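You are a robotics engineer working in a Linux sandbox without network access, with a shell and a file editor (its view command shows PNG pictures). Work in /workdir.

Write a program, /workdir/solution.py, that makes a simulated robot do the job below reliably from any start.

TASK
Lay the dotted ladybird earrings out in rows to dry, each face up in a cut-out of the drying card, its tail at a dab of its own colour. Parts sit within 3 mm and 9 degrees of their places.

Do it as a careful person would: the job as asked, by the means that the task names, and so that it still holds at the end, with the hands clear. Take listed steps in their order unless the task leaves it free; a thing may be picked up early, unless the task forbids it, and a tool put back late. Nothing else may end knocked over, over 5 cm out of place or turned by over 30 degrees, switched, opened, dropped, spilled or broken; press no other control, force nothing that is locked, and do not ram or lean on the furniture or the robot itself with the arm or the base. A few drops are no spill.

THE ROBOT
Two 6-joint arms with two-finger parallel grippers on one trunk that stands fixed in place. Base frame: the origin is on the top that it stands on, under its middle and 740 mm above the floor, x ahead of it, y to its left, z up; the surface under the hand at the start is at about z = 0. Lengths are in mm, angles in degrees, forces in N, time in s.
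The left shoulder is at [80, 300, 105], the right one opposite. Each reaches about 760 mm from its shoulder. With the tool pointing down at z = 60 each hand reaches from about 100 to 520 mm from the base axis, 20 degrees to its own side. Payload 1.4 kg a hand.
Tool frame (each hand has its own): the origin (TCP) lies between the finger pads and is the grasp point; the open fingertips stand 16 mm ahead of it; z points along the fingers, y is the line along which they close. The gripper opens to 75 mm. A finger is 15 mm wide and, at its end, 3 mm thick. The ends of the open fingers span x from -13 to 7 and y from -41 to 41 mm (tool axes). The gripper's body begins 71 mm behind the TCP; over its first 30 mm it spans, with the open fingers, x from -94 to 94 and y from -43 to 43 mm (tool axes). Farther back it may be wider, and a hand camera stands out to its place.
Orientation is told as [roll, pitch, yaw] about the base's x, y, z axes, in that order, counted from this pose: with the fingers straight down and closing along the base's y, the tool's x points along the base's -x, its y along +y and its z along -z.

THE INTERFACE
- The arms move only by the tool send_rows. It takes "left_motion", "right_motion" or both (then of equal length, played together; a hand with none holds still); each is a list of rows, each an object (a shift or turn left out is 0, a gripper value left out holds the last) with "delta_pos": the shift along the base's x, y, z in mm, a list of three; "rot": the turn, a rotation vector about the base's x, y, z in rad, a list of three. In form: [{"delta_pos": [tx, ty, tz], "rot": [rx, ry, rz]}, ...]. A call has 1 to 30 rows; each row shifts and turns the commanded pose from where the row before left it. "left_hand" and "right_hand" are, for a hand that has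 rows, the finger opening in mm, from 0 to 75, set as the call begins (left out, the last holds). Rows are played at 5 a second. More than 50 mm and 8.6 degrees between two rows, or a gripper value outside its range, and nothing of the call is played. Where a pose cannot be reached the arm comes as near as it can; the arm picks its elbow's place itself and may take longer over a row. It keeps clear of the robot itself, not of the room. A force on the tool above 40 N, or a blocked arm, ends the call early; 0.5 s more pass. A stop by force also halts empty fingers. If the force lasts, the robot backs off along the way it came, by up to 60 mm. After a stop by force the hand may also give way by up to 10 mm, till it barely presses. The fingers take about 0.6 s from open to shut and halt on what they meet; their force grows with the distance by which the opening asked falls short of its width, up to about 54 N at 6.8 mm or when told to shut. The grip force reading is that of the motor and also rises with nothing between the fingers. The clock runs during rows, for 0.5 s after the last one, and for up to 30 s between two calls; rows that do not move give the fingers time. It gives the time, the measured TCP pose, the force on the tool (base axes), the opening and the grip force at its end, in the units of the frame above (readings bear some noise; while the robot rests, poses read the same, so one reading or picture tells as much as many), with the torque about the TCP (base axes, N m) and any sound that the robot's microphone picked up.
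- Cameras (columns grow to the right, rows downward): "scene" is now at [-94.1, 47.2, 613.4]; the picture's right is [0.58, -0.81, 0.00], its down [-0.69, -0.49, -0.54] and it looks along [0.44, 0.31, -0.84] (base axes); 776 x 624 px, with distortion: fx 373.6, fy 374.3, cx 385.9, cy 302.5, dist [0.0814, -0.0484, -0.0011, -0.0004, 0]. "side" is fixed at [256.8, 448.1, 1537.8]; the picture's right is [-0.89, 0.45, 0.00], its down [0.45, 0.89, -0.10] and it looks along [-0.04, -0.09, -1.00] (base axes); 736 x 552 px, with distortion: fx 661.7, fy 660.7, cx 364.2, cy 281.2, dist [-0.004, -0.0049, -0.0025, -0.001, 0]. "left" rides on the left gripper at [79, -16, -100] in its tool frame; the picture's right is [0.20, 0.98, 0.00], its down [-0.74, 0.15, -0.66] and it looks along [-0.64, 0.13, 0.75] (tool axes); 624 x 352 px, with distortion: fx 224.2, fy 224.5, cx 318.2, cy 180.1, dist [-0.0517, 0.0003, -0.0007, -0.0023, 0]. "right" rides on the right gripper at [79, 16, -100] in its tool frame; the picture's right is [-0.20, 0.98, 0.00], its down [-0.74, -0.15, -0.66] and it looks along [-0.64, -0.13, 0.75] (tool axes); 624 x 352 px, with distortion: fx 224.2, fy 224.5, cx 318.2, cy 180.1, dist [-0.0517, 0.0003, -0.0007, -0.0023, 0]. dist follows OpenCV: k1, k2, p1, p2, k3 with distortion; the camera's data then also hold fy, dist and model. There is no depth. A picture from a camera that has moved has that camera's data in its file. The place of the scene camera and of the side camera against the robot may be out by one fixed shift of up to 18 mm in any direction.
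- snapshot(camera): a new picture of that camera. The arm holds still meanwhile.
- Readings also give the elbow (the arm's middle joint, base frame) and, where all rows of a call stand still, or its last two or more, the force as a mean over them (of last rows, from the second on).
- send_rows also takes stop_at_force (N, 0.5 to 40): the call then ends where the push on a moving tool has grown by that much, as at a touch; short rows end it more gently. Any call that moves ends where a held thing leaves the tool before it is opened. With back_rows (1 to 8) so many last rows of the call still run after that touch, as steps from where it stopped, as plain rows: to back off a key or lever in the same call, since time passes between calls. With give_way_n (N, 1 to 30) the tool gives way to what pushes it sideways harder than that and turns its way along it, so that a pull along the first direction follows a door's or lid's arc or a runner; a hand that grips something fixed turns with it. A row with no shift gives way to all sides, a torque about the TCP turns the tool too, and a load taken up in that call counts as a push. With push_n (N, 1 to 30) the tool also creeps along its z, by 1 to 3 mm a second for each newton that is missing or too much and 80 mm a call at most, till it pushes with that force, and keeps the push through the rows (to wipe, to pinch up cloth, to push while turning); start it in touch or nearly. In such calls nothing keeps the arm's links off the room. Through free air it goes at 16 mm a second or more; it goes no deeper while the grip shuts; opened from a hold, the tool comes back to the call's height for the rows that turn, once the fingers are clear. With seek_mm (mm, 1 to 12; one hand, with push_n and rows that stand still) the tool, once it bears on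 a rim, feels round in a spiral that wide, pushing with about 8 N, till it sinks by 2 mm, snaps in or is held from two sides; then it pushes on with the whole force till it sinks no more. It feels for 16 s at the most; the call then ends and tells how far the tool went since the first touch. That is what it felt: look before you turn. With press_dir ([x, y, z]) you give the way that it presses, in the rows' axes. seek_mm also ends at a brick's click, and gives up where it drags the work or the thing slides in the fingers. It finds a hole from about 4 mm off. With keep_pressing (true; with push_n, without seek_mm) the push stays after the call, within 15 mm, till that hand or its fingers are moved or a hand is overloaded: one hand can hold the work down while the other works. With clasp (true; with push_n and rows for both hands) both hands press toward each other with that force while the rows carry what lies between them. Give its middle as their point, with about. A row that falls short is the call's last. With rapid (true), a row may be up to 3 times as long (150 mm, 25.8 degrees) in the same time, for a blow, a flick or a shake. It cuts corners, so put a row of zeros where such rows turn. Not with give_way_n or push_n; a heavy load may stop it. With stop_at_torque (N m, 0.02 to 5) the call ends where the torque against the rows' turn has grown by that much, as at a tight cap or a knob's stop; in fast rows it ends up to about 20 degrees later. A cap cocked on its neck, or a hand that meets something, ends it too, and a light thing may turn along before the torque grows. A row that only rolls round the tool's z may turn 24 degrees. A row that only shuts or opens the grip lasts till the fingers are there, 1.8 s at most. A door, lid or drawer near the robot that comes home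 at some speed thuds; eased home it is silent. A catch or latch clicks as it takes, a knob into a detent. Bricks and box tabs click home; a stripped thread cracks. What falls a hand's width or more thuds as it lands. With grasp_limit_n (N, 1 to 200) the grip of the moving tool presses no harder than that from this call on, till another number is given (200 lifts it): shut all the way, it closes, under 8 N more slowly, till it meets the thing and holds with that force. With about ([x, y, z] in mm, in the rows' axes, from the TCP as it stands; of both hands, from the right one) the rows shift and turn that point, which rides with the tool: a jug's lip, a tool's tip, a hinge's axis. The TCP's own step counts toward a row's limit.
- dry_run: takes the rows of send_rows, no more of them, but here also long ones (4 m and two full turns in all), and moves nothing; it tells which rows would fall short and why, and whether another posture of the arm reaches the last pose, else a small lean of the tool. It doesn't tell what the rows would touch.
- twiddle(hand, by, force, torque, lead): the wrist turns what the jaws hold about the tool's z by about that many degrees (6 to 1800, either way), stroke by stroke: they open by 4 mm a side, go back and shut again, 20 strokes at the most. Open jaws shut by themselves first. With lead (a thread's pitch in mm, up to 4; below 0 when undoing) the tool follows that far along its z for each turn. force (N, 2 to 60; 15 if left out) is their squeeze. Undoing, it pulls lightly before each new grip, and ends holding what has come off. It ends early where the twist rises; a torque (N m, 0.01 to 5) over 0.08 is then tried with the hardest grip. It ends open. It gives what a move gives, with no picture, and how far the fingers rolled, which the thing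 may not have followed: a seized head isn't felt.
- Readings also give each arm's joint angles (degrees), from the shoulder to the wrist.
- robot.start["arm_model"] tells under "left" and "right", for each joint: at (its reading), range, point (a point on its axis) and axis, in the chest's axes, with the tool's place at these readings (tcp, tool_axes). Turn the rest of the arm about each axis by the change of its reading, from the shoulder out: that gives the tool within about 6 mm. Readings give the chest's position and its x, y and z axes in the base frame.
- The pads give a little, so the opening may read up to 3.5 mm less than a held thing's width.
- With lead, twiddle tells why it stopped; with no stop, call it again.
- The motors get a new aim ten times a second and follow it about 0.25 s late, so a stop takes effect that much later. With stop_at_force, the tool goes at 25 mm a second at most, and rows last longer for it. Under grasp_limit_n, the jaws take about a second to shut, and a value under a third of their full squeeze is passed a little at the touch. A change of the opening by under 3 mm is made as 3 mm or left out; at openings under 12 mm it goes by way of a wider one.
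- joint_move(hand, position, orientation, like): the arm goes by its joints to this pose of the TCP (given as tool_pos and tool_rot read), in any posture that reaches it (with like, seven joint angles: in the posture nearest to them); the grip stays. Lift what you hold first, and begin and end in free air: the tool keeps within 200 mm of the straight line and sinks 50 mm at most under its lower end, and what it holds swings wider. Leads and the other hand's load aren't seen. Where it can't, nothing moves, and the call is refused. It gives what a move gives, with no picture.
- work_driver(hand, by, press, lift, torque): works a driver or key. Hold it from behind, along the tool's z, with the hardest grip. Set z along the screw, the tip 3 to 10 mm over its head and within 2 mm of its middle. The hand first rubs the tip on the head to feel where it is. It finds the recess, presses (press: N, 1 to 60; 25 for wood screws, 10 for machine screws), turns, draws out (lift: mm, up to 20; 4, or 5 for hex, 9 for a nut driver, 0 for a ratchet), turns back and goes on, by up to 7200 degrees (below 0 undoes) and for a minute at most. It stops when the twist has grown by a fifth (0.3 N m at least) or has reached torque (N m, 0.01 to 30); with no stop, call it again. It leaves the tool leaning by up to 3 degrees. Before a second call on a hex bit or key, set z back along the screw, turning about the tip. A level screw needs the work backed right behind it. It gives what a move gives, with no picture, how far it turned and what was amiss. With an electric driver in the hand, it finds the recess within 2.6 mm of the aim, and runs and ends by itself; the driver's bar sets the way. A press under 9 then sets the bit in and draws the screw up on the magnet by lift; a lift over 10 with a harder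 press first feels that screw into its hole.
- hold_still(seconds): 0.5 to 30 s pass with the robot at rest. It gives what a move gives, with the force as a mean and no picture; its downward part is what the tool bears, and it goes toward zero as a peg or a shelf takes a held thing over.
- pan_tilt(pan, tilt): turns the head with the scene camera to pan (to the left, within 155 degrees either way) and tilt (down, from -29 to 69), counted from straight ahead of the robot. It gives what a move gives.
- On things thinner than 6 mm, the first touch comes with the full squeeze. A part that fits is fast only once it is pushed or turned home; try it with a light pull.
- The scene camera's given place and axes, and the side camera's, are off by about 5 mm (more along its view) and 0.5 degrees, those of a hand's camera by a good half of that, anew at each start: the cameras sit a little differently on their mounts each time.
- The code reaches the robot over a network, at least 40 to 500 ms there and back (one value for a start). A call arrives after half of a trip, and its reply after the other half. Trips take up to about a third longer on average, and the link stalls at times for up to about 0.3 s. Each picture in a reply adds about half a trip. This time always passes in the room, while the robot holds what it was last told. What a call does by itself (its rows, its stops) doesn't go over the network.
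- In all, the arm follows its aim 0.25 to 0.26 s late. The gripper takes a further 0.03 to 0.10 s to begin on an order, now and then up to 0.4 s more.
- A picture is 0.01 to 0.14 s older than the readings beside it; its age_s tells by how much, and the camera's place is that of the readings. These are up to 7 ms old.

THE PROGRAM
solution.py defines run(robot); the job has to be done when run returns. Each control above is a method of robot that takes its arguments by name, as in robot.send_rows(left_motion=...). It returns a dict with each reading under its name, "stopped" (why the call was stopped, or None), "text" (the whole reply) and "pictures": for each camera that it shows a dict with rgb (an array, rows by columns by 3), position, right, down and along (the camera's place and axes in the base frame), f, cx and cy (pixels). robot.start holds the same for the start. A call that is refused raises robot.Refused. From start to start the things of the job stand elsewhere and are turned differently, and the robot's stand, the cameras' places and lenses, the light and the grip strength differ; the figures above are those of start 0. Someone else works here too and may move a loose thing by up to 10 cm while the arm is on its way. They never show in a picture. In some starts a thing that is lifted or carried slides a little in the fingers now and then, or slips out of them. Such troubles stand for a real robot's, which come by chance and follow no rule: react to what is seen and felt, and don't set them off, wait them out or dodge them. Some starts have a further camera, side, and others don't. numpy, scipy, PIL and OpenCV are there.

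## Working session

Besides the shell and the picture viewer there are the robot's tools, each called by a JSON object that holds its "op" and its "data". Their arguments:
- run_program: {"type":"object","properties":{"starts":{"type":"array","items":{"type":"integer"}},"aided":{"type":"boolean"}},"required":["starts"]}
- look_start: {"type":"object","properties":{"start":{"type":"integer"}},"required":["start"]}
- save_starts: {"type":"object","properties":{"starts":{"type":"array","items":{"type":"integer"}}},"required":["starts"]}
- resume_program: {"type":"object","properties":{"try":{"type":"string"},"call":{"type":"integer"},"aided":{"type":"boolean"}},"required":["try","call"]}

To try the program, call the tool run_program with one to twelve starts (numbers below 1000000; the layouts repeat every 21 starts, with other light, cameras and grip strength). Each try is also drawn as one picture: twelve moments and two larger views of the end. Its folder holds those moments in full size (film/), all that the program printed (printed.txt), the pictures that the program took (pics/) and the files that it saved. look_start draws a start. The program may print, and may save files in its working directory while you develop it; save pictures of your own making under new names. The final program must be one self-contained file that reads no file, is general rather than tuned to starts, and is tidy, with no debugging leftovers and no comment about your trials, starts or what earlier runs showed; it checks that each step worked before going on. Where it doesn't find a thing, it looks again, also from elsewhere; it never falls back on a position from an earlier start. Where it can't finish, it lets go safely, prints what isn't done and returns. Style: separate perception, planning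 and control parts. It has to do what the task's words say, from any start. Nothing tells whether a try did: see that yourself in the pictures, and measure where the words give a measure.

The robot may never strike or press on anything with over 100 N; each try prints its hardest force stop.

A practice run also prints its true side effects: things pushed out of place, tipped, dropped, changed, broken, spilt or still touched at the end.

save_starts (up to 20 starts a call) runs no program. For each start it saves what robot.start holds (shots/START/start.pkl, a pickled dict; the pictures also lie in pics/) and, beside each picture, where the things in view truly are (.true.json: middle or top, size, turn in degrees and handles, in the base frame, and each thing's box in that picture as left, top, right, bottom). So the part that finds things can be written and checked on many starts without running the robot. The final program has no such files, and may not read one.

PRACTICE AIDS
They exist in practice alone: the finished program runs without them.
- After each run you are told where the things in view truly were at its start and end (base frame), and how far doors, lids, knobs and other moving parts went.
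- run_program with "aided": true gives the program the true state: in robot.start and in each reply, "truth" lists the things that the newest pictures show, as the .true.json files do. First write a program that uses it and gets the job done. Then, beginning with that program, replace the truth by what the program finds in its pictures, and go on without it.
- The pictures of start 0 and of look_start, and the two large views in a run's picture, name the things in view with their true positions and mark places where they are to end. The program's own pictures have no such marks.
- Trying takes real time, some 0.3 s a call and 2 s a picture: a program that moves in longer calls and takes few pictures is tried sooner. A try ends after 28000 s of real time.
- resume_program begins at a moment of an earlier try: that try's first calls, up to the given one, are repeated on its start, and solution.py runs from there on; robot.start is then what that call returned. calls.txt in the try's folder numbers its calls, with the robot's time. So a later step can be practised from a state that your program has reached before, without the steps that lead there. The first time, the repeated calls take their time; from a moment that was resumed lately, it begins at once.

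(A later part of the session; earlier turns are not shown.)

```bash
cd /workdir; ls; ls src dev runs; wc -l src/*; cat src/00_head.py src/10_geometry.py src/15_hand.py
```

```text
__pycache__
dev
pics
runs
shots
solution.py
src
start0
dev:
a.png
build.sh
cal_005_start15.pkl
cal_006_start15.pkl
e1.py
e10.py
e11.py
e12.py
e13.py
e14.py
e15.py
e16.py
e2.pkl
e2.py
e3.py
e4.py
e5.py
e6.py
e7.py
e8.py
e9.py
exp_head.py
f1.py
f2.py
fing.pkl
fingfit.pkl
lib0.py
load.py
m0.png
m1.png
m2.png
m3.png
mont.py
poses.pkl
round.pkl
s1.py
s2.py
s3.py
summ.py
t1.py
true_008.pkl
true_009.pkl
v1.py
v2.py
v3.py
v4.py
v5.py
v6.py
views.pkl
x1.py
x2.py
x3.py
x4.py
x5.py
x_common.py

runs:
003_start15
004_start15
005_start15
006_start15
007_start15
008_start15
009_start15
010_start15
011_start15

src:
00_head.py
10_geometry.py
15_hand.py
20_card.py
30_earring.py
40_model.py
60_control.py
   14 src/00_head.py
  186 src/10_geometry.py
   60 src/15_hand.py
  188 src/20_card.py
  168 src/30_earring.py
  127 src/40_model.py
  159 src/60_control.py
  902 total
"""Lay the ladybird earrings into the cut-outs of the drying card.

Parts: geometry, perception, planning, control and the job that ties them together.
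Lengths are in mm and angles in radians unless a name says otherwise.
"""
from dataclasses import dataclass, field

import cv2
import numpy as np
from scipy import ndimage
from scipy.optimize import least_squares
from scipy.spatial.transform import Rotation

rad = np.radians


# ======================================================================================
# Geometry: poses, cameras and the arm's kinematics
# ======================================================================================

def axis_turn(axis, angle):
    """Rotation matrices about coordinate axis 0, 1 or 2; angle may be an array."""
    angle = np.asarray(angle, float)
    i, j = (axis + 1) % 3, (axis + 2) % 3
    m = np.zeros(angle.shape + (3, 3))
    m[..., axis, axis] = 1.0
    m[..., i, i] = m[..., j, j] = np.cos(angle)
    m[..., j, i] = np.sin(angle)
    m[..., i, j] = -np.sin(angle)
    return m


def pose(turn=np.eye(3), place=(0.0, 0.0, 0.0)):
    """4x4 poses from rotation matrices and positions (both may be batches)."""
    turn, place = np.asarray(turn, float), np.asarray(place, float)
    m = np.zeros(np.broadcast_shapes(turn.shape[:-2], place.shape[:-1]) + (4, 4))
    m[..., :3, :3], m[..., :3, 3], m[..., 3, 3] = turn, place, 1.0
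    return m


def flat_pose(x, y, yaw, z=0.0):
    x, y, yaw, z = np.broadcast_arrays(x, y, yaw, z)
    return pose(axis_turn(2, yaw), np.stack([x, y, z], -1))


def step_pose(step):
    """The pose of a six-vector: shift, then rotation vector."""
    step = np.asarray(step, float)
    return pose(Rotation.from_rotvec(step[..., 3:]).as_matrix(), step[..., :3])


def pose_step(m):
    return np.concatenate([m[..., :3, 3], Rotation.from_matrix(m[..., :3, :3]).as_rotvec()], -1)


def inverse(m):
    turn = np.swapaxes(m[..., :3, :3], -1, -2)
    return pose(turn, -(turn @ m[..., :3, 3:])[..., 0])


def apply(m, points):
    return points @ np.swapaxes(m[..., :3, :3], -1, -2) + m[..., None, :3, 3]


def raised(m, height):
    return pose(place=(0.0, 0.0, height)) @ m


def yaw_of(m):
    return np.arctan2(m[..., 1, 0], m[..., 0, 0])


def tilt_of(m):
    return np.arccos(np.clip(m[..., 2, 2], -1.0, 1.0))


def wrapped(angle):
    return (angle + np.pi) % (2 * np.pi) - np.pi


def apart(a, b):
    """Level distance between two poses."""
    return np.linalg.norm(a[..., :2, 3] - b[..., :2, 3], axis=-1)


def levelled(m, z):
    return flat_pose(m[0, 3], m[1, 3], yaw_of(m), z)


class Picture:
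    """An image with its lens, the camera pose as read, and the best estimate of that pose."""

    def __init__(self, data):
        self.rgb = np.asarray(data["rgb"], np.float32)
        self.focal = np.array([data["f"], data.get("fy", data["f"])], float)
        self.centre = np.array([data["cx"], data["cy"]], float)
        self.dist = np.array(data.get("dist", np.zeros(5)), float)
        axes = np.array([data["right"], data["down"], data["along"]], float).T
        self.read_pose = pose(Rotation.from_matrix(axes).as_matrix(), data["position"])
        self.pose = self.read_pose

    def pixels(self, points):
        """Pixels of points given in the camera's frame; far outside if they are not in front."""
        depth = np.maximum(points[..., 2], 1e-3)
        x, y = points[..., 0] / depth, points[..., 1] / depth
        k1, k2, p1, p2, k3 = self.dist
        r2 = x * x + y * y
        gain = 1 + r2 * (k1 + r2 * (k2 + r2 * k3))
        uv = np.stack([x * gain + 2 * p1 * x * y + p2 * (r2 + 2 * x * x),
                       y * gain + p1 * (r2 + 2 * y * y) + 2 * p2 * x * y], -1)
        widest = 1.35 * np.linalg.norm(self.centre / self.focal)
        return np.where((r2 < widest ** 2)[..., None], uv * self.focal + self.centre, -1e4)

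    def project(self, points):
        return self.pixels(apply(inverse(self.pose), points))

    def inside(self, uv, margin=2):
        size = np.array(self.rgb.shape[1::-1])
        return np.all((uv >= margin) & (uv <= size - 1 - margin), -1)

    def rays(self, uv):
        """Directions in the camera's frame, with unit depth."""
        matrix = np.array([[self.focal[0], 0, self.centre[0]],
                           [0, self.focal[1], self.centre[1]], [0, 0, 1]])
        flat = cv2.undistortPointsIter(np.asarray(uv, float).reshape(-1, 1, 2), matrix, self.dist,
                                       None, None, (cv2.TERM_CRITERIA_COUNT, 20, 0))
        return np.c_[flat.reshape(-1, 2), np.ones(len(flat))]

    def on_plane(self, uv, z):
        """Where the rays through these pixels meet the level plane at height z."""
        rays, origin = self.rays(uv) @ self.pose[:3, :3].T, self.pose[:3, 3]
        return origin + rays * ((z - origin[2]) / np.minimum(rays[:, 2], -1e-6))[:, None]


def sample(image, uv):
    """Bilinear samples of an image at pixels of any array shape."""
    flat = np.asarray(uv, np.float32).reshape(-1, 2)
    layers = image[None] if image.ndim == 2 else np.moveaxis(image, -1, 0)
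    values = [ndimage.map_coordinates(layer, flat.T[::-1], order=1, mode="nearest")
              for layer in layers]
    return np.stack(values, -1).reshape(uv.shape[:-1] + image.shape[2:])


TOOL_DOWN = np.diag([-1.0, 1.0, -1.0])
WRIST_TO_TCP = np.array([44.3, 0.0, 166.2])
TIP_DEPTH = 16.0


class Kinematics:
    """One arm. Its joints: azimuth, shoulder, elbow, wrist pitch, wrist lean, tool roll."""

    SHOULDER, UPPER, FORE, BEND, WRIST = 20.0, 264.0, 252.24, np.arctan2(60.0, 245.0), 74.0

    def __init__(self, start, hand):
        model = start["arm_model"][hand]
        self.base = np.array(model["point"][0][:2] + [round(start["chest position"][2])], float)
        limits = rad(np.array(model["range"], float)[[0, 1, 3, 4, 5, 6]])
        limits[0] = np.sort(limits[0] * np.sign(model["axis"][0][2]))
        limits[4] -= np.pi / 2
        self.low, self.high = limits.T

    def frames(self, q):
        """Poses of upper arm, forearm, wrist link and tool for joint angles q (may be a batch)."""
        q = np.asarray(q, float)

        def link(turn, length=0.0, offset=0.0):
            return pose(turn, (offset, 0.0, length))

        upper = (pose(axis_turn(2, q[..., 0]), self.base)
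                 @ link(axis_turn(1, q[..., 1]), offset=self.SHOULDER))
        fore = upper @ link(axis_turn(1, q[..., 2] - self.BEND), self.UPPER)
        wrist = fore @ link(axis_turn(1, q[..., 3] + self.BEND), self.FORE)
        tool = (wrist @ link(axis_turn(0, q[..., 4]) @ axis_turn(2, q[..., 5]), self.WRIST)
                @ pose(place=WRIST_TO_TCP))
        return upper, fore, wrist, tool

    def tool(self, q):
        return self.frames(q)[3]

    def joints(self, tool):
        """Joint angles for tool poses, elbow up; NaN where a pose is out of reach."""
        wrist = tool[..., :3, 3] - tool[..., :3, :3] @ WRIST_TO_TCP - self.base
        azimuth = np.arctan2(wrist[..., 1], wrist[..., 0])
        m = axis_turn(2, -azimuth) @ tool[..., :3, :3]
        pitch = np.arctan2(m[..., 0, 2], m[..., 2, 2]) % (2 * np.pi)
        out = np.hypot(wrist[..., 0], wrist[..., 1]) - self.SHOULDER - self.WRIST * np.sin(pitch)
        up = wrist[..., 2] - self.WRIST * np.cos(pitch)
        cosine = (out ** 2 + up ** 2 - self.UPPER ** 2 - self.FORE ** 2) / (2 * self.UPPER * self.FORE)
        bend = np.arccos(np.where(np.abs(cosine) <= 1, cosine, np.nan))
        shoulder = np.arctan2(out, up) - np.arctan2(self.FORE * np.sin(bend),
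                                                    self.UPPER + self.FORE * np.cos(bend))
        elbow = bend + self.BEND
        return np.stack([azimuth, shoulder, elbow, pitch - shoulder - elbow,
                         -np.arcsin(np.clip(m[..., 1, 2], -1, 1)),
                         np.arctan2(m[..., 1, 0], m[..., 1, 1])], -1)

    def slack(self, q):
        """The least angle to a joint's end or to a stretched elbow; negative if out of reach."""
        room = np.minimum(q - self.low, self.high - q).min(-1)
        return np.nan_to_num(np.minimum(room, q[..., 2] - self.BEND - rad(12)), nan=-1.0)


# ======================================================================================
# Perception: the hand in its own camera
# ======================================================================================
# Cross-sections of a finger in the tool frame: z, far x, near x, thickness.

FINGER = np.array([(-48.0, -34.0, 6.2, 22.5), (-12.0, -27.8, 6.4, 7.3), (TIP_DEPTH, -6.4, 5.85, 2.6)])
FINGER_GAP = 0.35
TIP = np.array([0.0, 0.0, TIP_DEPTH])


def finger_section(z):
    return [np.interp(z, FINGER[:, 0], column) for column in FINGER.T[1:]]


def hand_cover(mount, opening, margin=1.0):
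    """A test of which points, given in the camera's frame, the hand hides."""
    eye, x = mount[:3, 3], np.linspace(7.0, -35.0, 15)

    def hidden(points):
        way = apply(mount, points) - eye
        part = (x - eye[0]) / np.minimum(way[..., :1], -1e-3)
        y, z = np.abs(eye[1] + part * way[..., 1:2]), eye[2] + part * way[..., 2:]
        far, _, thickness = finger_section(z)
        depth = y - opening / 2 - FINGER_GAP
        finger = (z < TIP_DEPTH + margin) & (x > far - margin) & (depth > -margin) & (depth < thickness + margin)
        body = (z < FINGER[0, 0] + 2) & (y < 65)
        return ((finger | body) & (part < 1)).any(-1)

    return hidden


def finger_outline(opening):
    """Points on the outline of the wide-open fingers, and the way out of the finger at each."""
    z = np.arange(-11.0, 15.1, 1.5)
    far, near, thickness = finger_section(z)
    points, ways = [], []
    for side in (-1, 1):
        inner = side * (opening / 2 + FINGER_GAP)
        points += [np.c_[far, np.full(len(z), inner), z], np.c_[near, inner + side * thickness, z],
                   np.tile((near[-1], inner + side * thickness[-1] / 2, TIP_DEPTH), (4, 1))]
        ways += [np.tile((0, -side, 0), (len(z), 1)), np.tile((0, side, 0), (len(z), 1)),
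                 np.tile((0.7, 0, 0.7), (4, 1))]
    return np.vstack(points), np.vstack(ways)


def find_fingertips(pictures, mount, opening):
    """The middle between the fingertips in the camera's frame, from pictures of unlike backgrounds."""
    image = cv2.GaussianBlur(np.percentile([p.rgb.mean(-1) for p in pictures], 75, 0), (0, 0), 0.6)
    points, ways = finger_outline(opening)
    seen = inverse(mount)
    shifts = np.stack(np.meshgrid(*[np.arange(-6.0, 6.1)] * 3), -1).reshape(-1, 3)
    best = np.zeros(3)
    for step, width in ((1.2, 1.2), (0.3, 0.6), (0.08, 0.6)):
        trials = best + step * shifts
        outer, inner = (sample(image, pictures[0].pixels(apply(seen, points + way) + trials[:, None]))
                        for way in (width * ways, -width * ways))
        best = trials[(outer - inner).sum(1).argmax()]
    return apply(seen, TIP[None])[0] + best
```

```bash
cd /workdir; cat src/20_card.py src/30_earring.py
```

```text
# ======================================================================================
# Perception: the card
# ======================================================================================
# Card frame: origin in the middle of its top face, x from the dabs toward the hooks, z up.

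COLOURS = ("red", "yellow", "green", "white")
CARD_HALF = np.array([85.0, 155.0])
CARD_TOP = 10.3
SLOT_DEPTH = 2.25
SLOT_TAILS = np.array([(x, 36.0 * (3.5 - i), 0.0) for x in (25.0, -53.0) for i in range(8)])
SLOT_WIDE, SLOT_NARROW = (24.0, 10.05), (46.0, 7.05)     # where each part ends, its half width
DABS = SLOT_TAILS + (-7.3, 0.0, 0.5)


def card_edges():
    """Points on the card's edges, their normals toward the top face, and their slot (or -1)."""
    rows = []
    (step, wide), (end, narrow) = SLOT_WIDE, SLOT_NARROW
    for slot, (x, y, _) in enumerate(SLOT_TAILS):
        for side in (-1, 1):
            for part in (0.12, 0.37, 0.63, 0.88):
                rows.append((x + step * part, y + side * wide, 0, side, slot))
                rows.append((x + step + (end - step) * part, y + side * narrow, 0, side, slot))
            for part in (0.25, 0.7):
                rows.append((x, y + side * part * wide, -1, 0, slot))
                rows.append((x + end, y + side * part * narrow, 1, 0, slot))
    for side in (-1, 1):
        rows += [(side * CARD_HALF[0], y, -side, 0, -1) for y in np.linspace(-149, 149, 50)]
        rows += [(x, side * CARD_HALF[1], 0, -side, -1) for x in np.linspace(-79, 79, 28)]
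    rows = np.array(rows, float)
    zeros = np.zeros(len(rows))
    return np.c_[rows[:, :2], zeros], np.c_[rows[:, 2:4], zeros], rows[:, 4].astype(int)


EDGE_POINTS, EDGE_NORMALS, EDGE_SLOTS = card_edges()


def warmth(rgb):
    """Red over blue, from -1 to 1: high on the card, whatever its shade."""
    return (rgb[..., 0] - rgb[..., 2]) / (rgb[..., 0] + rgb[..., 2] + 12.0)


@dataclass
class CardFit:
    seen: np.ndarray          # the card's pose in the camera's frame
    weight: np.ndarray        # information matrix of a step_pose applied to that pose
    share: float              # share of the edge points in view that were found
    count: int


def find_edges(picture, image, seen, reach, keep):
    """The strongest rise within reach pixels across each of the kept edge points."""
    points, normals = EDGE_POINTS[keep], EDGE_NORMALS[keep]
    at = picture.pixels(apply(seen, points))
    along = picture.pixels(apply(seen, points + np.cross(normals, (0, 0, 0.5)))) - at
    across = np.c_[along[:, 1], -along[:, 0]] / (np.linalg.norm(along, axis=1)[:, None] + 1e-9)
    outward = ((picture.pixels(apply(seen, points + 0.5 * normals)) - at) * across).sum(1)
    across *= np.sign(outward)[:, None]
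    steps = np.arange(-reach - 1, reach + 1.01, 0.25)
    profile = sample(image, at[:, None] + steps[None, :, None] * across[:, None])
    rise = profile[:, 8:] - profile[:, :-8]
    best = rise.argmax(1)
    rows, peak = np.arange(len(best)), np.clip(best, 2, rise.shape[1] - 3)
    before, top, after = (rise[rows, peak + k] for k in (-2, 0, 2))
    shift = steps[peak + 4] + 0.25 * (before - after) / np.minimum(before - 2 * top + after, -1e-6)
    found = (best == peak) & (top > 3 + 0.12 * np.abs(profile).max(1)) & (np.abs(shift) < reach)
    return points[found], (at + shift[:, None] * across)[found], across[found]


def fit_card(picture, seen, hidden=None, reaches=(6, 4, 2.5, 2)):
    """Refine the card's pose in the camera's frame on its edges; None if too few are found."""
    image = cv2.GaussianBlur(picture.rgb[..., 0] - picture.rgb[..., 2], (0, 0), 0.6)
    prior = np.diag([1 / 8.0] * 3 + [1 / rad(3)] * 3)
    for reach in reaches:
        points = apply(seen, EDGE_POINTS)
        keep = picture.inside(picture.pixels(points), reach + 2) & (points[:, 2] > 20)
        if hidden is not None:
            keep &= ~hidden(points)
        if keep.sum() < 40:
            return None
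        points, edge, across = find_edges(picture, image, seen, reach, keep)
        if len(points) < 30:
            return None
        weights = np.ones(len(points))
        for _ in range(5):
            trials = seen @ step_pose(np.vstack([np.zeros(6), np.diag([1e-2] * 3 + [1e-4] * 3)]))
            errors = ((picture.pixels(apply(trials, points)) - edge) * across).sum(-1)
            jacobian = ((errors[1:] - errors[0]).T / ([1e-2] * 3 + [1e-4] * 3))
            weights = 1 / (1 + (errors[0] / (reach / 6)) ** 2)
            weight = (jacobian.T * weights) @ jacobian
            seen = seen @ step_pose(-np.linalg.solve(weight + prior ** 2, (jacobian.T * weights) @ errors[0]))
    count = int((np.abs(errors[0]) < 0.7).sum())
    return CardFit(seen, weight, count / keep.sum(), count)


def top_view(picture, corner, shape, scale, z):
    """The picture laid on a level plane: pixel (row, column) is at corner + scale * (column, row)."""
    rows, columns = np.indices(shape)
    points = np.stack([corner[0] + scale * columns, corner[1] + scale * rows, np.full(shape, z)], -1)
    uv = picture.project(points).astype(np.float32)
    return cv2.remap(picture.rgb, uv[..., 0], uv[..., 1], cv2.INTER_LINEAR), picture.inside(uv)


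def card_template(scale, size):
    """What the card adds to card_clues, as weights; the middle of the image is its middle."""
    x, y = (np.indices((size, size))[::-1] - (size - 1) / 2) * scale

    def box(x0, x1, y0, half):
        return (x > x0) & (x < x1) & (np.abs(y - y0) < half)

    face = box(-CARD_HALF[0], CARD_HALF[0], 0, CARD_HALF[1])
    border = box(-CARD_HALF[0] - 12, CARD_HALF[0] + 12, 0, CARD_HALF[1] + 12) & ~face
    slots, dabs = np.zeros_like(face), np.zeros_like(face)
    for (tail, middle, _), dab in zip(SLOT_TAILS, DABS):
        for end, half in (SLOT_WIDE, SLOT_NARROW):
            slots |= box(tail, tail + end, middle, half)
        dabs |= np.hypot(x - dab[0], y - dab[1]) < 5
    top = face & ~slots & ~dabs
    return np.dstack([0.4 * top - 1.0 * border, 0.4 * top - 1.0 * slots, 3.0 * dabs - 0.1 * top]).astype(np.float32)


def card_clues(view, valid, neutral, scale):
    """Per pixel of a top view: how brown it is, how much lighter than its surroundings, how dab-like."""
    view = view / neutral * 128
    brown = np.clip((warmth(view) - 0.12) / 0.15, 0, 1) * (view[..., 1] > view[..., 2])
    light = np.log(view[..., 0] + 8)
    lighter = np.clip((light - cv2.GaussianBlur(light, (0, 0), 14 / scale)) / 0.25, -1, 1)
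    hue = view / (view.sum(-1, keepdims=True) + 24)
    card_hue = np.median(hue[brown > 0.9], 0) if (brown > 0.9).any() else hue.mean((0, 1))
    odd = np.clip(np.linalg.norm(hue - card_hue, axis=-1) / 0.15, 0, 1) * (view.max(-1) > 50)
    among_brown = np.clip(2 * cv2.GaussianBlur(brown, (0, 0), 12 / scale) - 0.5, 0, 1)
    return (np.dstack([brown, lighter * among_brown, odd * among_brown]) * valid[..., None]).astype(np.float32)


def search_card(picture, neutral, middle, half, yaws):
    """The card's pose that best explains the picture, within half of middle and among yaws."""
    scale, size = 2.5, 153
    corner = np.asarray(middle) - half - scale * (size - 1) / 2
    shape = tuple((2 * np.asarray(half)[::-1] / scale).astype(int) + size)
    clues = card_clues(*top_view(picture, corner, shape, scale, CARD_TOP), neutral, scale)
    template, best = card_template(scale, size), (-np.inf, None)
    for yaw in yaws:
        turn = cv2.getRotationMatrix2D(((size - 1) / 2,) * 2, -np.degrees(yaw), 1.0)
        scores = cv2.matchTemplate(clues, cv2.warpAffine(template, turn, (size, size)), cv2.TM_CCORR)
        _, score, _, at = cv2.minMaxLoc(scores)
        if score > best[0]:
            best = (score, flat_pose(*(np.asarray(middle) - half + scale * np.array(at)), yaw, CARD_TOP))
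    return best[1]


DAB_TINTS = np.array([(0.1, -1.0, -1.0), (0.32, 0.36, -0.6), (-0.75, 0.1, -0.77), (0.38, 0.62, 0.93)])


def read_dabs(picture, seen, hidden=None):
    """Each dab's index in COLOURS, judged against the card beside it; -1 where it can't be told."""
    ring = 2.2 * axis_turn(2, np.arange(6) * np.pi / 3)[:, :, 0]
    offsets = np.vstack([ring, [(0, 0, 0), (0, 12, 0), (0, -12, 0), (-9, 0, 0)]])
    points = apply(seen, (DABS[:, None] + offsets).reshape(-1, 3))
    uv = picture.pixels(points)
    clear = picture.inside(uv) & (True if hidden is None else ~hidden(points))
    colours = sample(picture.rgb, uv).reshape(len(DABS), -1, 3)
    tint = np.log((np.median(colours[:, :7], 1) + 4) / (np.median(colours[:, 7:], 1) + 4))
    misses = np.linalg.norm(tint[:, None] - DAB_TINTS, axis=-1)
    sure = clear.reshape(len(DABS), -1).all(1) & (misses.min(1) < 0.65 * np.linalg.norm(tint, axis=1))
    return np.where(sure, misses.argmin(1), -1)


def dab_votes(picture, seen, dabs, hidden=None):
    """How many dabs show the colour known for them, less twice those that show another."""
    read = read_dabs(picture, seen, hidden)
    both = (read >= 0) & (dabs >= 0)
    return int((read == dabs)[both].sum() - 2 * (read != dabs)[both].sum())


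def settle_card(picture, seen, dabs, hidden=None):
    """Fit the card from a rough pose that may be out by whole cut-outs."""
    reaches = (10, 8, 6, 4, 2.5, 2)
    first = fit_card(picture, seen, hidden, reaches)
    if first is None:
        return None
    shifts = [(78.0 * row, 36.0 * column, 0.0) for row in (-1, 0, 1) for column in range(-4, 5)]
    poses = [first.seen @ pose(place=shift) for shift in shifts]
    poses.sort(key=lambda m: -dab_votes(picture, m, dabs, hidden))
    fits = [fit for fit in (fit_card(picture, m, hidden, reaches[2:]) for m in poses[:4]) if fit]
    return max(fits, default=None,
               key=lambda fit: fit.share + 0.02 * dab_votes(picture, fit.seen, dabs, hidden))


# ======================================================================================
# Perception: the earrings
# ======================================================================================
# Earring frame: origin in the middle of the body's underside, x toward the hook, z up.

BODY_HALF = np.array([11.0, 9.0])
DOME_MIDDLE, DOME_HALF = np.array([0.0, 0.0, 4.5]), np.array([10.2, 8.3, 5.0])
DOTS = np.array([(x, side * y, z) for x, y, z in ((-5.7, 2.95, 8.3), (-1.47, 5.26, 8.45), (3.1, 3.63, 8.85))
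                 for side in (-1, 1)])
SEAM = np.c_[np.arange(-8.0, 4.1, 2), np.zeros(7), (7.35, 8.25, 9.0, 9.3, 9.5, 9.4, 9.15)]
HEAD = np.array([8.4, 0.0, 6.8])
HOOK_CORNERS = np.array([(11.1, 2.5), (15.0, 5.0), (29.2, 4.9), (32.05, 2.1)])
HOOK_HEIGHT = 0.6


def hook_points(corners, height):
    """Points along the wire loop."""
    parts = ((0, (0.5,)), (1, np.linspace(0.05, 0.95, 6)), (2, (0.3, 0.7)))
    half = [corners[i] + part * (corners[i + 1] - corners[i]) for i, along in parts for part in along]
    half += [corners[3] * (1, part) for part in (0.25, 0.75)]
    return np.array([(x, side * y, height) for x, y in half for side in (-1, 1)])


HOOK = hook_points(HOOK_CORNERS, HOOK_HEIGHT)
DOME_FIELD = np.array([(-8.2, 0, 7.2), (-1.5, 2.0, 9.3), (-1.5, -2.0, 9.3), (-4.5, 6.0, 6.8),
                       (-4.5, -6.0, 6.8), (2.5, 6.8, 6.8), (2.5, -6.8, 6.8)])


def disk(radius):
    size = 2 * max(1, int(round(radius))) + 1
    return cv2.getStructuringElement(cv2.MORPH_ELLIPSE, (size, size))


def behind_dome(points, eye):
    """Whether the dome stands between the eye and these points (earring frame)."""
    start, way = (points - DOME_MIDDLE) / DOME_HALF, (eye[..., None, :] - points) / DOME_HALF
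    nearest = np.maximum(-(start * way).sum(-1) / (way * way).sum(-1), 0)
    return np.linalg.norm(start + nearest[..., None] * way, axis=-1) < 0.98


@dataclass
class EarringFit:
    seen: np.ndarray          # the earring's pose in the camera's frame
    dots: float               # how clearly each part shows, from 0 to about 1
    seam: float
    hook: float
    head: float
    colour: int

    @property
    def score(self):
        return self.dots + 0.5 * self.seam + 0.8 * self.hook + 0.3 * self.head

    @property
    def sure(self):
        return self.dots > 0.35 and self.head > 0.35 and self.hook > 0.2


class EarringView:
    """The part of a picture round one earring, as evidence for its dots, head and hook."""

    ZOOM = 3

    def __init__(self, picture, seen, neutral, hidden=None):
        self.picture, self.neutral, self.hidden = picture, neutral, hidden
        middle = apply(seen, DOME_MIDDLE[None])
        self.scale = self.ZOOM * picture.focal[0] / middle[0, 2]
        reach = int(55 * self.scale / self.ZOOM)
        at = np.clip(picture.pixels(middle)[0], 0, np.array(picture.rgb.shape[1::-1]) - 1).astype(int)
        self.corner = np.maximum(at - reach, 0)
        crop = picture.rgb[self.corner[1]:at[1] + reach, self.corner[0]:at[0] + reach]
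        crop = cv2.resize(crop, None, fx=self.ZOOM, fy=self.ZOOM, interpolation=cv2.INTER_CUBIC)
        self.rgb = np.maximum(crop, 0)
        value = cv2.morphologyEx(self.rgb.max(-1), cv2.MORPH_OPEN, disk(0.6 * self.scale))
        self.value = self.blurred(value, 0.9)
        self.spots = 2.6 * self.blurred(self.hollows(value, 2.1), 0.8)
        self.lines = 5 * self.blurred(np.minimum(self.hollows(self.blurred(self.rgb.max(-1), 0.2), 0.8), 0.3), 0.3)
        gold = self.blurred(self.rgb[..., 0] / neutral[0] - self.rgb[..., 2] / neutral[2], 0.25)
        wire = np.tanh(cv2.morphologyEx(gold, cv2.MORPH_TOPHAT, disk(1.5 * self.scale)) / 0.16)
        self.wire, self.wide_wire = 1.3 * self.blurred(wire, 0.4), 1.9 * self.blurred(wire, 0.8)

    def blurred(self, image, width):
        return cv2.GaussianBlur(image, (0, 0), width * self.scale)

    def hollows(self, image, radius):
        """How much darker than their surroundings the marks of up to this radius are."""
        return 1 - (image + 3) / (cv2.morphologyEx(image, cv2.MORPH_CLOSE, disk(radius * self.scale)) + 3)

    def look_up(self, image, seen, points):
        uv = (self.picture.pixels(apply(seen, points)) - self.corner + 0.5) * self.ZOOM - 0.5
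        uv = uv.reshape(-1, len(points), 2).astype(np.float32)
        return cv2.remap(image, uv[..., 0], uv[..., 1], cv2.INTER_LINEAR)

    def in_view(self, seen, points):
        """Which of these points the camera can see, for each pose."""
        where = apply(seen, points)
        clear = self.picture.inside(self.picture.pixels(where))
        clear &= ~behind_dome(points + (0, 0, 0.4), inverse(seen)[..., :3, 3])
        return clear if self.hidden is None else clear & ~self.hidden(where)

    def visible(self, seen):
        """The points of dots, seam and hook that the camera can see at this pose."""
        return [points[self.in_view(seen, points)] for points in (DOTS, SEAM, HOOK)]

    def evidence(self, poses, visible, rough=False):
        """How clearly dots, seam, hook and head show at each of these poses."""
        images = (self.spots, self.lines, self.wide_wire if rough else self.wire)
        parts = [self.look_up(image, poses, points).sum(-1) / max(len(points), least) if len(points)
                 else np.zeros(len(poses)) for image, points, least in zip(images, visible, (4, 5, 10))]
        dome = np.median(self.look_up(self.value, poses, DOME_FIELD), -1)
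        head = 1 - self.look_up(self.value, poses, HEAD[None])[:, 0] / (dome + 5)
        return np.stack(parts + [np.clip(head / 0.6, 0, 1)], -1)

    def search(self, seen, reach, yaws):
        """The best poses, with unlike yaws, among shifts up to reach in the earring's own plane."""
        steps = np.arange(-reach, reach + 0.1, 1.0)
        x, y = (grid.ravel() for grid in np.meshgrid(steps, steps))
        found = []
        for yaw in yaws:
            poses = seen @ flat_pose(x, y, yaw)
            scores = self.evidence(poses, self.visible(seen @ flat_pose(0, 0, yaw)), True) @ (1, 0.2, 0.8, 0.3)
            found.append((scores.max(), yaw, poses[scores.argmax()]))
        best = []
        for _, yaw, m in sorted(found, key=lambda entry: -entry[0]):
            if all(abs(wrapped(yaw - other)) > rad(20) for other, _ in best):
                best.append((yaw, m))
        return [m for _, m in best[:3]]

    def refine(self, seen, spread, weights=(1, 0.5, 0.8, 0.1)):
        """Climb to the best pose; spread says how freely each of its six numbers may change."""
        rng, spread = np.random.default_rng(0), np.asarray(spread, float)
        visible, mean = self.visible(seen), np.zeros(6)
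        cover = np.diag(np.minimum(spread, [1.0] * 3 + [rad(4)] * 3) ** 2)
        for _ in range(14):
            steps = rng.multivariate_normal(mean, cover, 400)
            scores = self.evidence(seen @ step_pose(steps), visible) @ weights
            scores -= 0.004 * ((steps / np.maximum(spread, 1e-6)) ** 2).sum(1)
            best = steps[np.argsort(-scores)[:50]]
            cover = (best - mean).T @ (best - mean) / len(best)
            mean = best.mean(0)
        return self.judge(seen @ step_pose(mean))

    def judge(self, seen):
        clear = self.in_view(seen, DOME_FIELD)
        field = self.look_up(self.rgb, seen, DOME_FIELD)[0]
        colour = colour_of(np.median(field[clear] if clear.any() else field, 0) / self.neutral)
        return EarringFit(seen, *self.evidence(seen[None], self.visible(seen))[0], colour)


def colour_of(rgb):
    """The index in COLOURS of a white-balanced colour."""
    hues = np.array([(1.0, 0.2, 0.2), (1.0, 0.76, 0.18), (0.42, 1.0, 0.28), (1.0, 1.0, 1.0)])
    return int(np.linalg.norm(hues - rgb / max(rgb.max(), 1e-6), axis=1).argmin())


LYING = (5.0, 5.0, 0.0, 0.0, 0.0, rad(20))


def fit_lying(picture, guess, neutral, hidden=None, reach=5, yaws=rad(np.arange(0, 360, 5))):
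    """Fit an earring that lies flat near guess, a level pose in the base frame."""
    seen = inverse(picture.pose) @ guess
    if not picture.inside(picture.pixels(apply(seen, DOME_MIDDLE[None])), 8)[0]:
        return None
    view = EarringView(picture, seen, neutral, hidden)
    fits = [view.refine(start, LYING) for start in view.search(seen, reach, yaws)]
    return max(fits, key=lambda fit: fit.score)
```

```bash
cd /workdir; cat src/40_model.py src/60_control.py
```

```text
# ======================================================================================
# Perception: where the hands truly are
# ======================================================================================

def read_tool(reading, hand):
    turn = Rotation.from_euler("xyz", reading[hand + "_tool_rot"], degrees=True).as_matrix()
    return pose(turn @ TOOL_DOWN, reading[hand + "_tool_pos"])


class ArmModel:
    """The true poses of one hand and its camera, from the joints as read and as commanded.

    Its numbers: the joints' zero offsets, their wind-up under the motors' pull, their sag
    under the hand's weight, the place and lean of the stand, and the camera's seat.
    """

    OFFSET, WIND_UP, SAG, STAND, SEAT = np.split(np.arange(28), [6, 12, 17, 22])
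    USUAL = np.r_[np.zeros(6), 0.45, 0.075, 0.09, 0.16, 0.12, 0.11,
                  rad([0.0015, 0.0011, 0.0057, 0.0057, 0.0057]), np.zeros(11)]
    SPREAD = np.r_[rad([2, 1, 1, 3, 3, 3]), 0.15, 0.04, 0.04, 0.06, 0.06, 0.06,
                   rad([0.001, 0.001, 0.003, 0.003, 0.003]), 3, 3, 3, rad([0.7, 0.7]),
                   [2.5] * 3, rad([0.25] * 3)]
    HAND_MIDDLE = np.array([-40.0, 0.0, -100.0])

    def __init__(self, start, hand):
        self.kinematics = Kinematics(start, hand)
        self.read_mount = inverse(read_tool(start, hand)) @ Picture(start["pictures"][hand]).read_pose
        self.adopt(self.USUAL)

    def adopt(self, numbers):
        self.numbers = numbers
        self.mount = self.read_mount @ step_pose(numbers[self.SEAT])
        foot = pose(place=self.kinematics.base * (1, 1, 0))
        self.stand = foot @ step_pose(np.r_[numbers[self.STAND], 0]) @ inverse(foot)

    def links(self, read, command):
        """The joints' angles behind their springs."""
        return read - self.numbers[self.WIND_UP] * (command - read)

    def levers(self, links):
        """The lever of the hand's weight about each joint but the first."""
        upper, fore, wrist, tool = self.kinematics.frames(links)
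        middle = apply(tool, self.HAND_MIDDLE[None])[..., 0, :]
        centre = apply(tool, -WRIST_TO_TCP[None])[..., 0, :]
        axes = [(frame[..., :3, 3], frame[..., :3, 1]) for frame in (upper, fore, wrist)]
        axes += [(centre, wrist[..., :3, 0]), (centre, tool[..., :3, 2])]
        return np.stack([np.cross(middle - point, axis)[..., 2] for point, axis in axes], -1)

    def true_joints(self, links):
        joints = links + self.numbers[self.OFFSET]
        joints[..., 1:] += self.numbers[self.SAG] * self.levers(links)
        return joints

    def tool(self, links):
        return self.stand @ self.kinematics.tool(self.true_joints(links))

    def solve(self, tool):
        """The links' angles for true tool poses."""
        wanted = self.kinematics.joints(inverse(self.stand) @ tool)
        links = wanted - self.numbers[self.OFFSET]
        for _ in range(2):
            links = links + wanted - self.true_joints(links)
        return links


@dataclass
class CardView:
    model: ArmModel
    read: np.ndarray
    command: np.ndarray
    seen: np.ndarray
    stay: int                 # which of the card's successive places it shows


class Calibration:
    """Fits the arm models and the card's places to all views of the card and the fingertips."""

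    VIEW_NOISE = np.r_[[0.5] * 3, rad([0.1] * 3)]

    def __init__(self, card):
        self.first = np.array([card[0, 3], card[1, 3], yaw_of(card)])
        self.places = [self.first]
        self.views, self.fingertips = [], {}

    @property
    def card(self):
        return flat_pose(*self.places[-1], CARD_TOP)

    def card_moved(self, card):
        self.places.append(np.array([card[0, 3], card[1, 3], yaw_of(card)]))

    def add(self, model, read, command, seen):
        self.views.append(CardView(model, read, command, seen, len(self.places) - 1))

    def misses(self, model, views, places):
        """For each view, the tool's pose as the card tells it against the model's, in noise units."""
        read, command, seen, stay = (np.array([getattr(view, name) for view in views])
                                     for name in ("read", "command", "seen", "stay"))
        told = flat_pose(*places[stay].T, CARD_TOP) @ inverse(model.mount @ seen)
        return pose_step(inverse(model.tool(model.links(read, command))) @ told) / self.VIEW_NOISE

    def fit(self):
        """Refit; returns the root mean square miss of each view, in noise units."""
        models = list({id(view.model): view.model for view in self.views}.values())
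        groups = [[view for view in self.views if view.model is model] for model in models]
        size = len(ArmModel.USUAL)
        place_unit = np.array([15.0, 15.0, rad(0.4)])

        def residuals(x):
            places = np.array(self.places) + x[size * len(models):].reshape(-1, 3) * place_unit
            parts = [(places[0] - self.first) / place_unit, x[:size * len(models)], 1e-3 * x[size * len(models):]]
            for i, (model, views) in enumerate(zip(models, groups)):
                model.adopt(ArmModel.USUAL + ArmModel.SPREAD * x[size * i:size * (i + 1)])
                if model in self.fingertips:
                    parts.append((apply(model.mount, self.fingertips[model][None])[0] - TIP) / 0.25)
                parts.append(self.misses(model, views, places).ravel())
            return np.concatenate(parts)

        x = np.concatenate([(model.numbers - ArmModel.USUAL) / ArmModel.SPREAD for model in models]
                           + [np.zeros(3 * len(self.places))])
        x = least_squares(residuals, x, loss="soft_l1", f_scale=2.0, max_nfev=15, ftol=1e-3).x
        residuals(x)
        self.places = list(np.array(self.places) + x[size * len(models):].reshape(-1, 3) * place_unit)
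        return np.array([np.sqrt(np.mean(self.misses(view.model, [view], np.array(self.places)) ** 2))
                         for view in self.views])


# ======================================================================================
# Control
# ======================================================================================

class Halted(Exception):
    """A move ended early."""


class Arm:
    """Moves one arm to true poses, making up for the friction in its joints.

    A joint follows its command only once that is ahead by more than its lag; with the command
    midway between the two lags it rests without creeping.
    """

    LAG = rad(np.array([[-0.68, -1.6, -1.05, -0.78, -0.8, -0.62], [0.68, 1.05, 1.05, 0.78, 0.8, 0.62]]))
    PULSE_GAIN = np.array([0.85, 0.9, 0.95, 0.42, 0.48, 0.48])
    PULSE_SCATTER = rad(np.array([0.12, 0.2, 0.2, 0.1, 0.06, 0.09]))
    ROW_SHIFT, ROW_TURN = 45.0, rad(8)

    def __init__(self, robot, hand):
        self.robot, self.hand = robot, hand
        self.model = ArmModel(robot.start, hand)
        self.kinematics = self.model.kinematics
        self.lag = self.LAG.copy()
        self.note(robot.start)
        self.command = self.read

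    def note(self, reply):
        self.read = self.kinematics.joints(read_tool(reply, self.hand))
        self.opening = reply[self.hand + "_opening"]

    @property
    def links(self):
        return self.model.links(self.read, self.command)

    @property
    def tool(self):
        return self.model.tool(self.links)

    def look(self):
        """A picture from the hand's camera, with its true pose."""
        picture = Picture(self.robot.snapshot(camera=self.hand)["pictures"][self.hand])
        self.read = self.kinematics.joints(picture.read_pose @ inverse(self.model.read_mount))
        picture.pose = self.tool @ self.model.mount
        return picture

    def hidden(self, margin=1.0):
        return hand_cover(self.model.mount, self.opening, margin)

    def rows(self, commands):
        """Rows that lead through these joint commands, and the command after each."""
        rows, after, last = [], [], self.command
        for command in commands:
            ends = self.kinematics.tool(np.array([last, command]))
            step = pose_step(inverse(ends[0]) @ ends[1])
            count = int(max(np.linalg.norm(step[:3]) / self.ROW_SHIFT, np.linalg.norm(step[3:]) / self.ROW_TURN)) + 1
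            between = np.linspace(last, command, count + 1)
            tools = self.kinematics.tool(between)
            for a, b in zip(tools, tools[1:]):
                rows.append({"delta_pos": (b - a)[:3, 3].tolist(),
                             "rot": pose_step(b @ inverse(a))[3:].tolist()})
            after += list(between[1:])
            last = command
        return rows, after

    def play(self, commands, opening=None, **options):
        if opening is not None:
            options[self.hand + "_hand"] = float(opening)
        rows, after = self.rows(commands)
        for first in range(0, len(rows), 30):
            reply = self.robot.send_rows(**{self.hand + "_motion": rows[first:first + 30]}, **options)
            self.command = after[first:first + 30][-1]
            self.note(reply)
            LOG.append(("move", self.hand, self.command, reply))
            if reply["stopped"]:
                raise Halted(reply["stopped"])

    def follow(self, path, opening=None, rest=3):
        """Go through these link angles, one a row, and come to rest at the last."""
        path = np.atleast_2d(path)
        start, middle = self.links, self.lag.mean(0)
        steps = np.diff(np.vstack([start, path]), axis=0)
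        ways = np.where(np.abs(steps) > rad(0.01), np.sign(steps), 0)
        commands = path + middle + ways * (self.lag[1] - middle)
        self.play([*commands, *[commands[-1]] * rest, path[-1] + middle], opening)
        self.learn(ways[-1], self.links - path[-1], 0.25)

    def pulse(self, step):
        """Move the links by a small step, with one row beyond their lags."""
        start, middle = self.links, self.lag.mean(0)
        lag, half = self.lag[1] - middle, np.abs(step) / self.PULSE_GAIN / 2
        height = np.sign(step) * (lag + half + np.sqrt(half * (half + 2 * lag)))
        self.play([start + middle + height] + [start + middle + step] * 2)
        self.learn(np.sign(step), (self.links - start - step) / self.PULSE_GAIN, 0.2)

    def learn(self, ways, overshoot, rate):
        """Adjust the lags of the joints that moved by how far they overshot."""
        for side, way in enumerate((-1, 1)):
            lag = self.lag[side] - rate * (ways == way) * np.clip(overshoot, -rad(0.8), rad(0.8))
            self.lag[side] = np.clip(lag, self.LAG[side] - rad(0.5), self.LAG[side] + rad(0.5))

    def line(self, tool, step=12.0):
        """Link angles along a straight line from here to a true tool pose."""
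        start = self.tool
        way = pose_step(inverse(start) @ tool)
        count = int(max(np.linalg.norm(way[:3]) / step, np.linalg.norm(way[3:]) / rad(0.4 * step))) + 1
        return self.model.solve(start @ step_pose(np.arange(1, count + 1)[:, None] / count * way))

    def miss(self, links, grip, goal):
        """The shift and turn, in the goal's axes, by which the frame grip of the tool misses its goal."""
        return pose_step(inverse(goal) @ self.model.tool(links) @ grip)

    def fine_step(self, grip, goal, tolerance):
        """The step of those joints that promise to bring the miss down farthest."""
        trials = self.links + np.vstack([np.zeros(6), 1e-4 * np.eye(6)])
        misses = self.miss(trials, grip, goal) / tolerance
        effects = (misses[1:] - misses[0]).T / 1e-4
        scatter = ((effects * self.PULSE_SCATTER) ** 2).sum(0)
        best = (np.inf, None)
        for code in range(1, 64):
            used = (code >> np.arange(6)) & 1 > 0
            step = np.zeros(6)
            step[used] = np.linalg.lstsq(effects[:, used], -misses[0], rcond=None)[0]
            cost = ((misses[0] + effects @ step) ** 2).sum() + scatter[used].sum()
            best = min(best, (cost, step), key=lambda entry: entry[0])
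        return best[1]

    def settle(self, grip, find_goal, tolerance, tries=8):
        """Pulse the frame grip of the tool to the goal that find_goal gives; whether it got there."""
        for attempt in range(tries + 1):
            goal = find_goal()
            LOG.append(("settle", self.hand, attempt, self.miss(self.links, grip, goal), self.lag.copy()))
            if np.all(np.abs(self.miss(self.links, grip, goal)) <= tolerance):
                return True
            if attempt < tries:
                step = self.fine_step(grip, goal, tolerance)
                before = self.links
                self.pulse(step)
                LOG.append(("fine", self.hand, step, self.links - before))
        return False

    def touch_down(self, tool, press=4.0, tries=4):
        """Sink straight to a true tool pose and on, until the fingertips rest on something."""
        for _ in range(tries):
            lag = self.lag.copy()
            tool = raised(tool, -press)
            self.follow(self.line(tool, 6.0))
            self.lag = lag
            LOG.append(("touch", self.hand, self.tool, tool))
            if self.tool[2, 3] - tool[2, 3] > 0.6 * press:
                self.play([self.links + self.lag.mean(0)] * 2)
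                return True
        return False

    def set_fingers(self, opening, **options):
        self.play([self.command] * 3, opening, **options)
```

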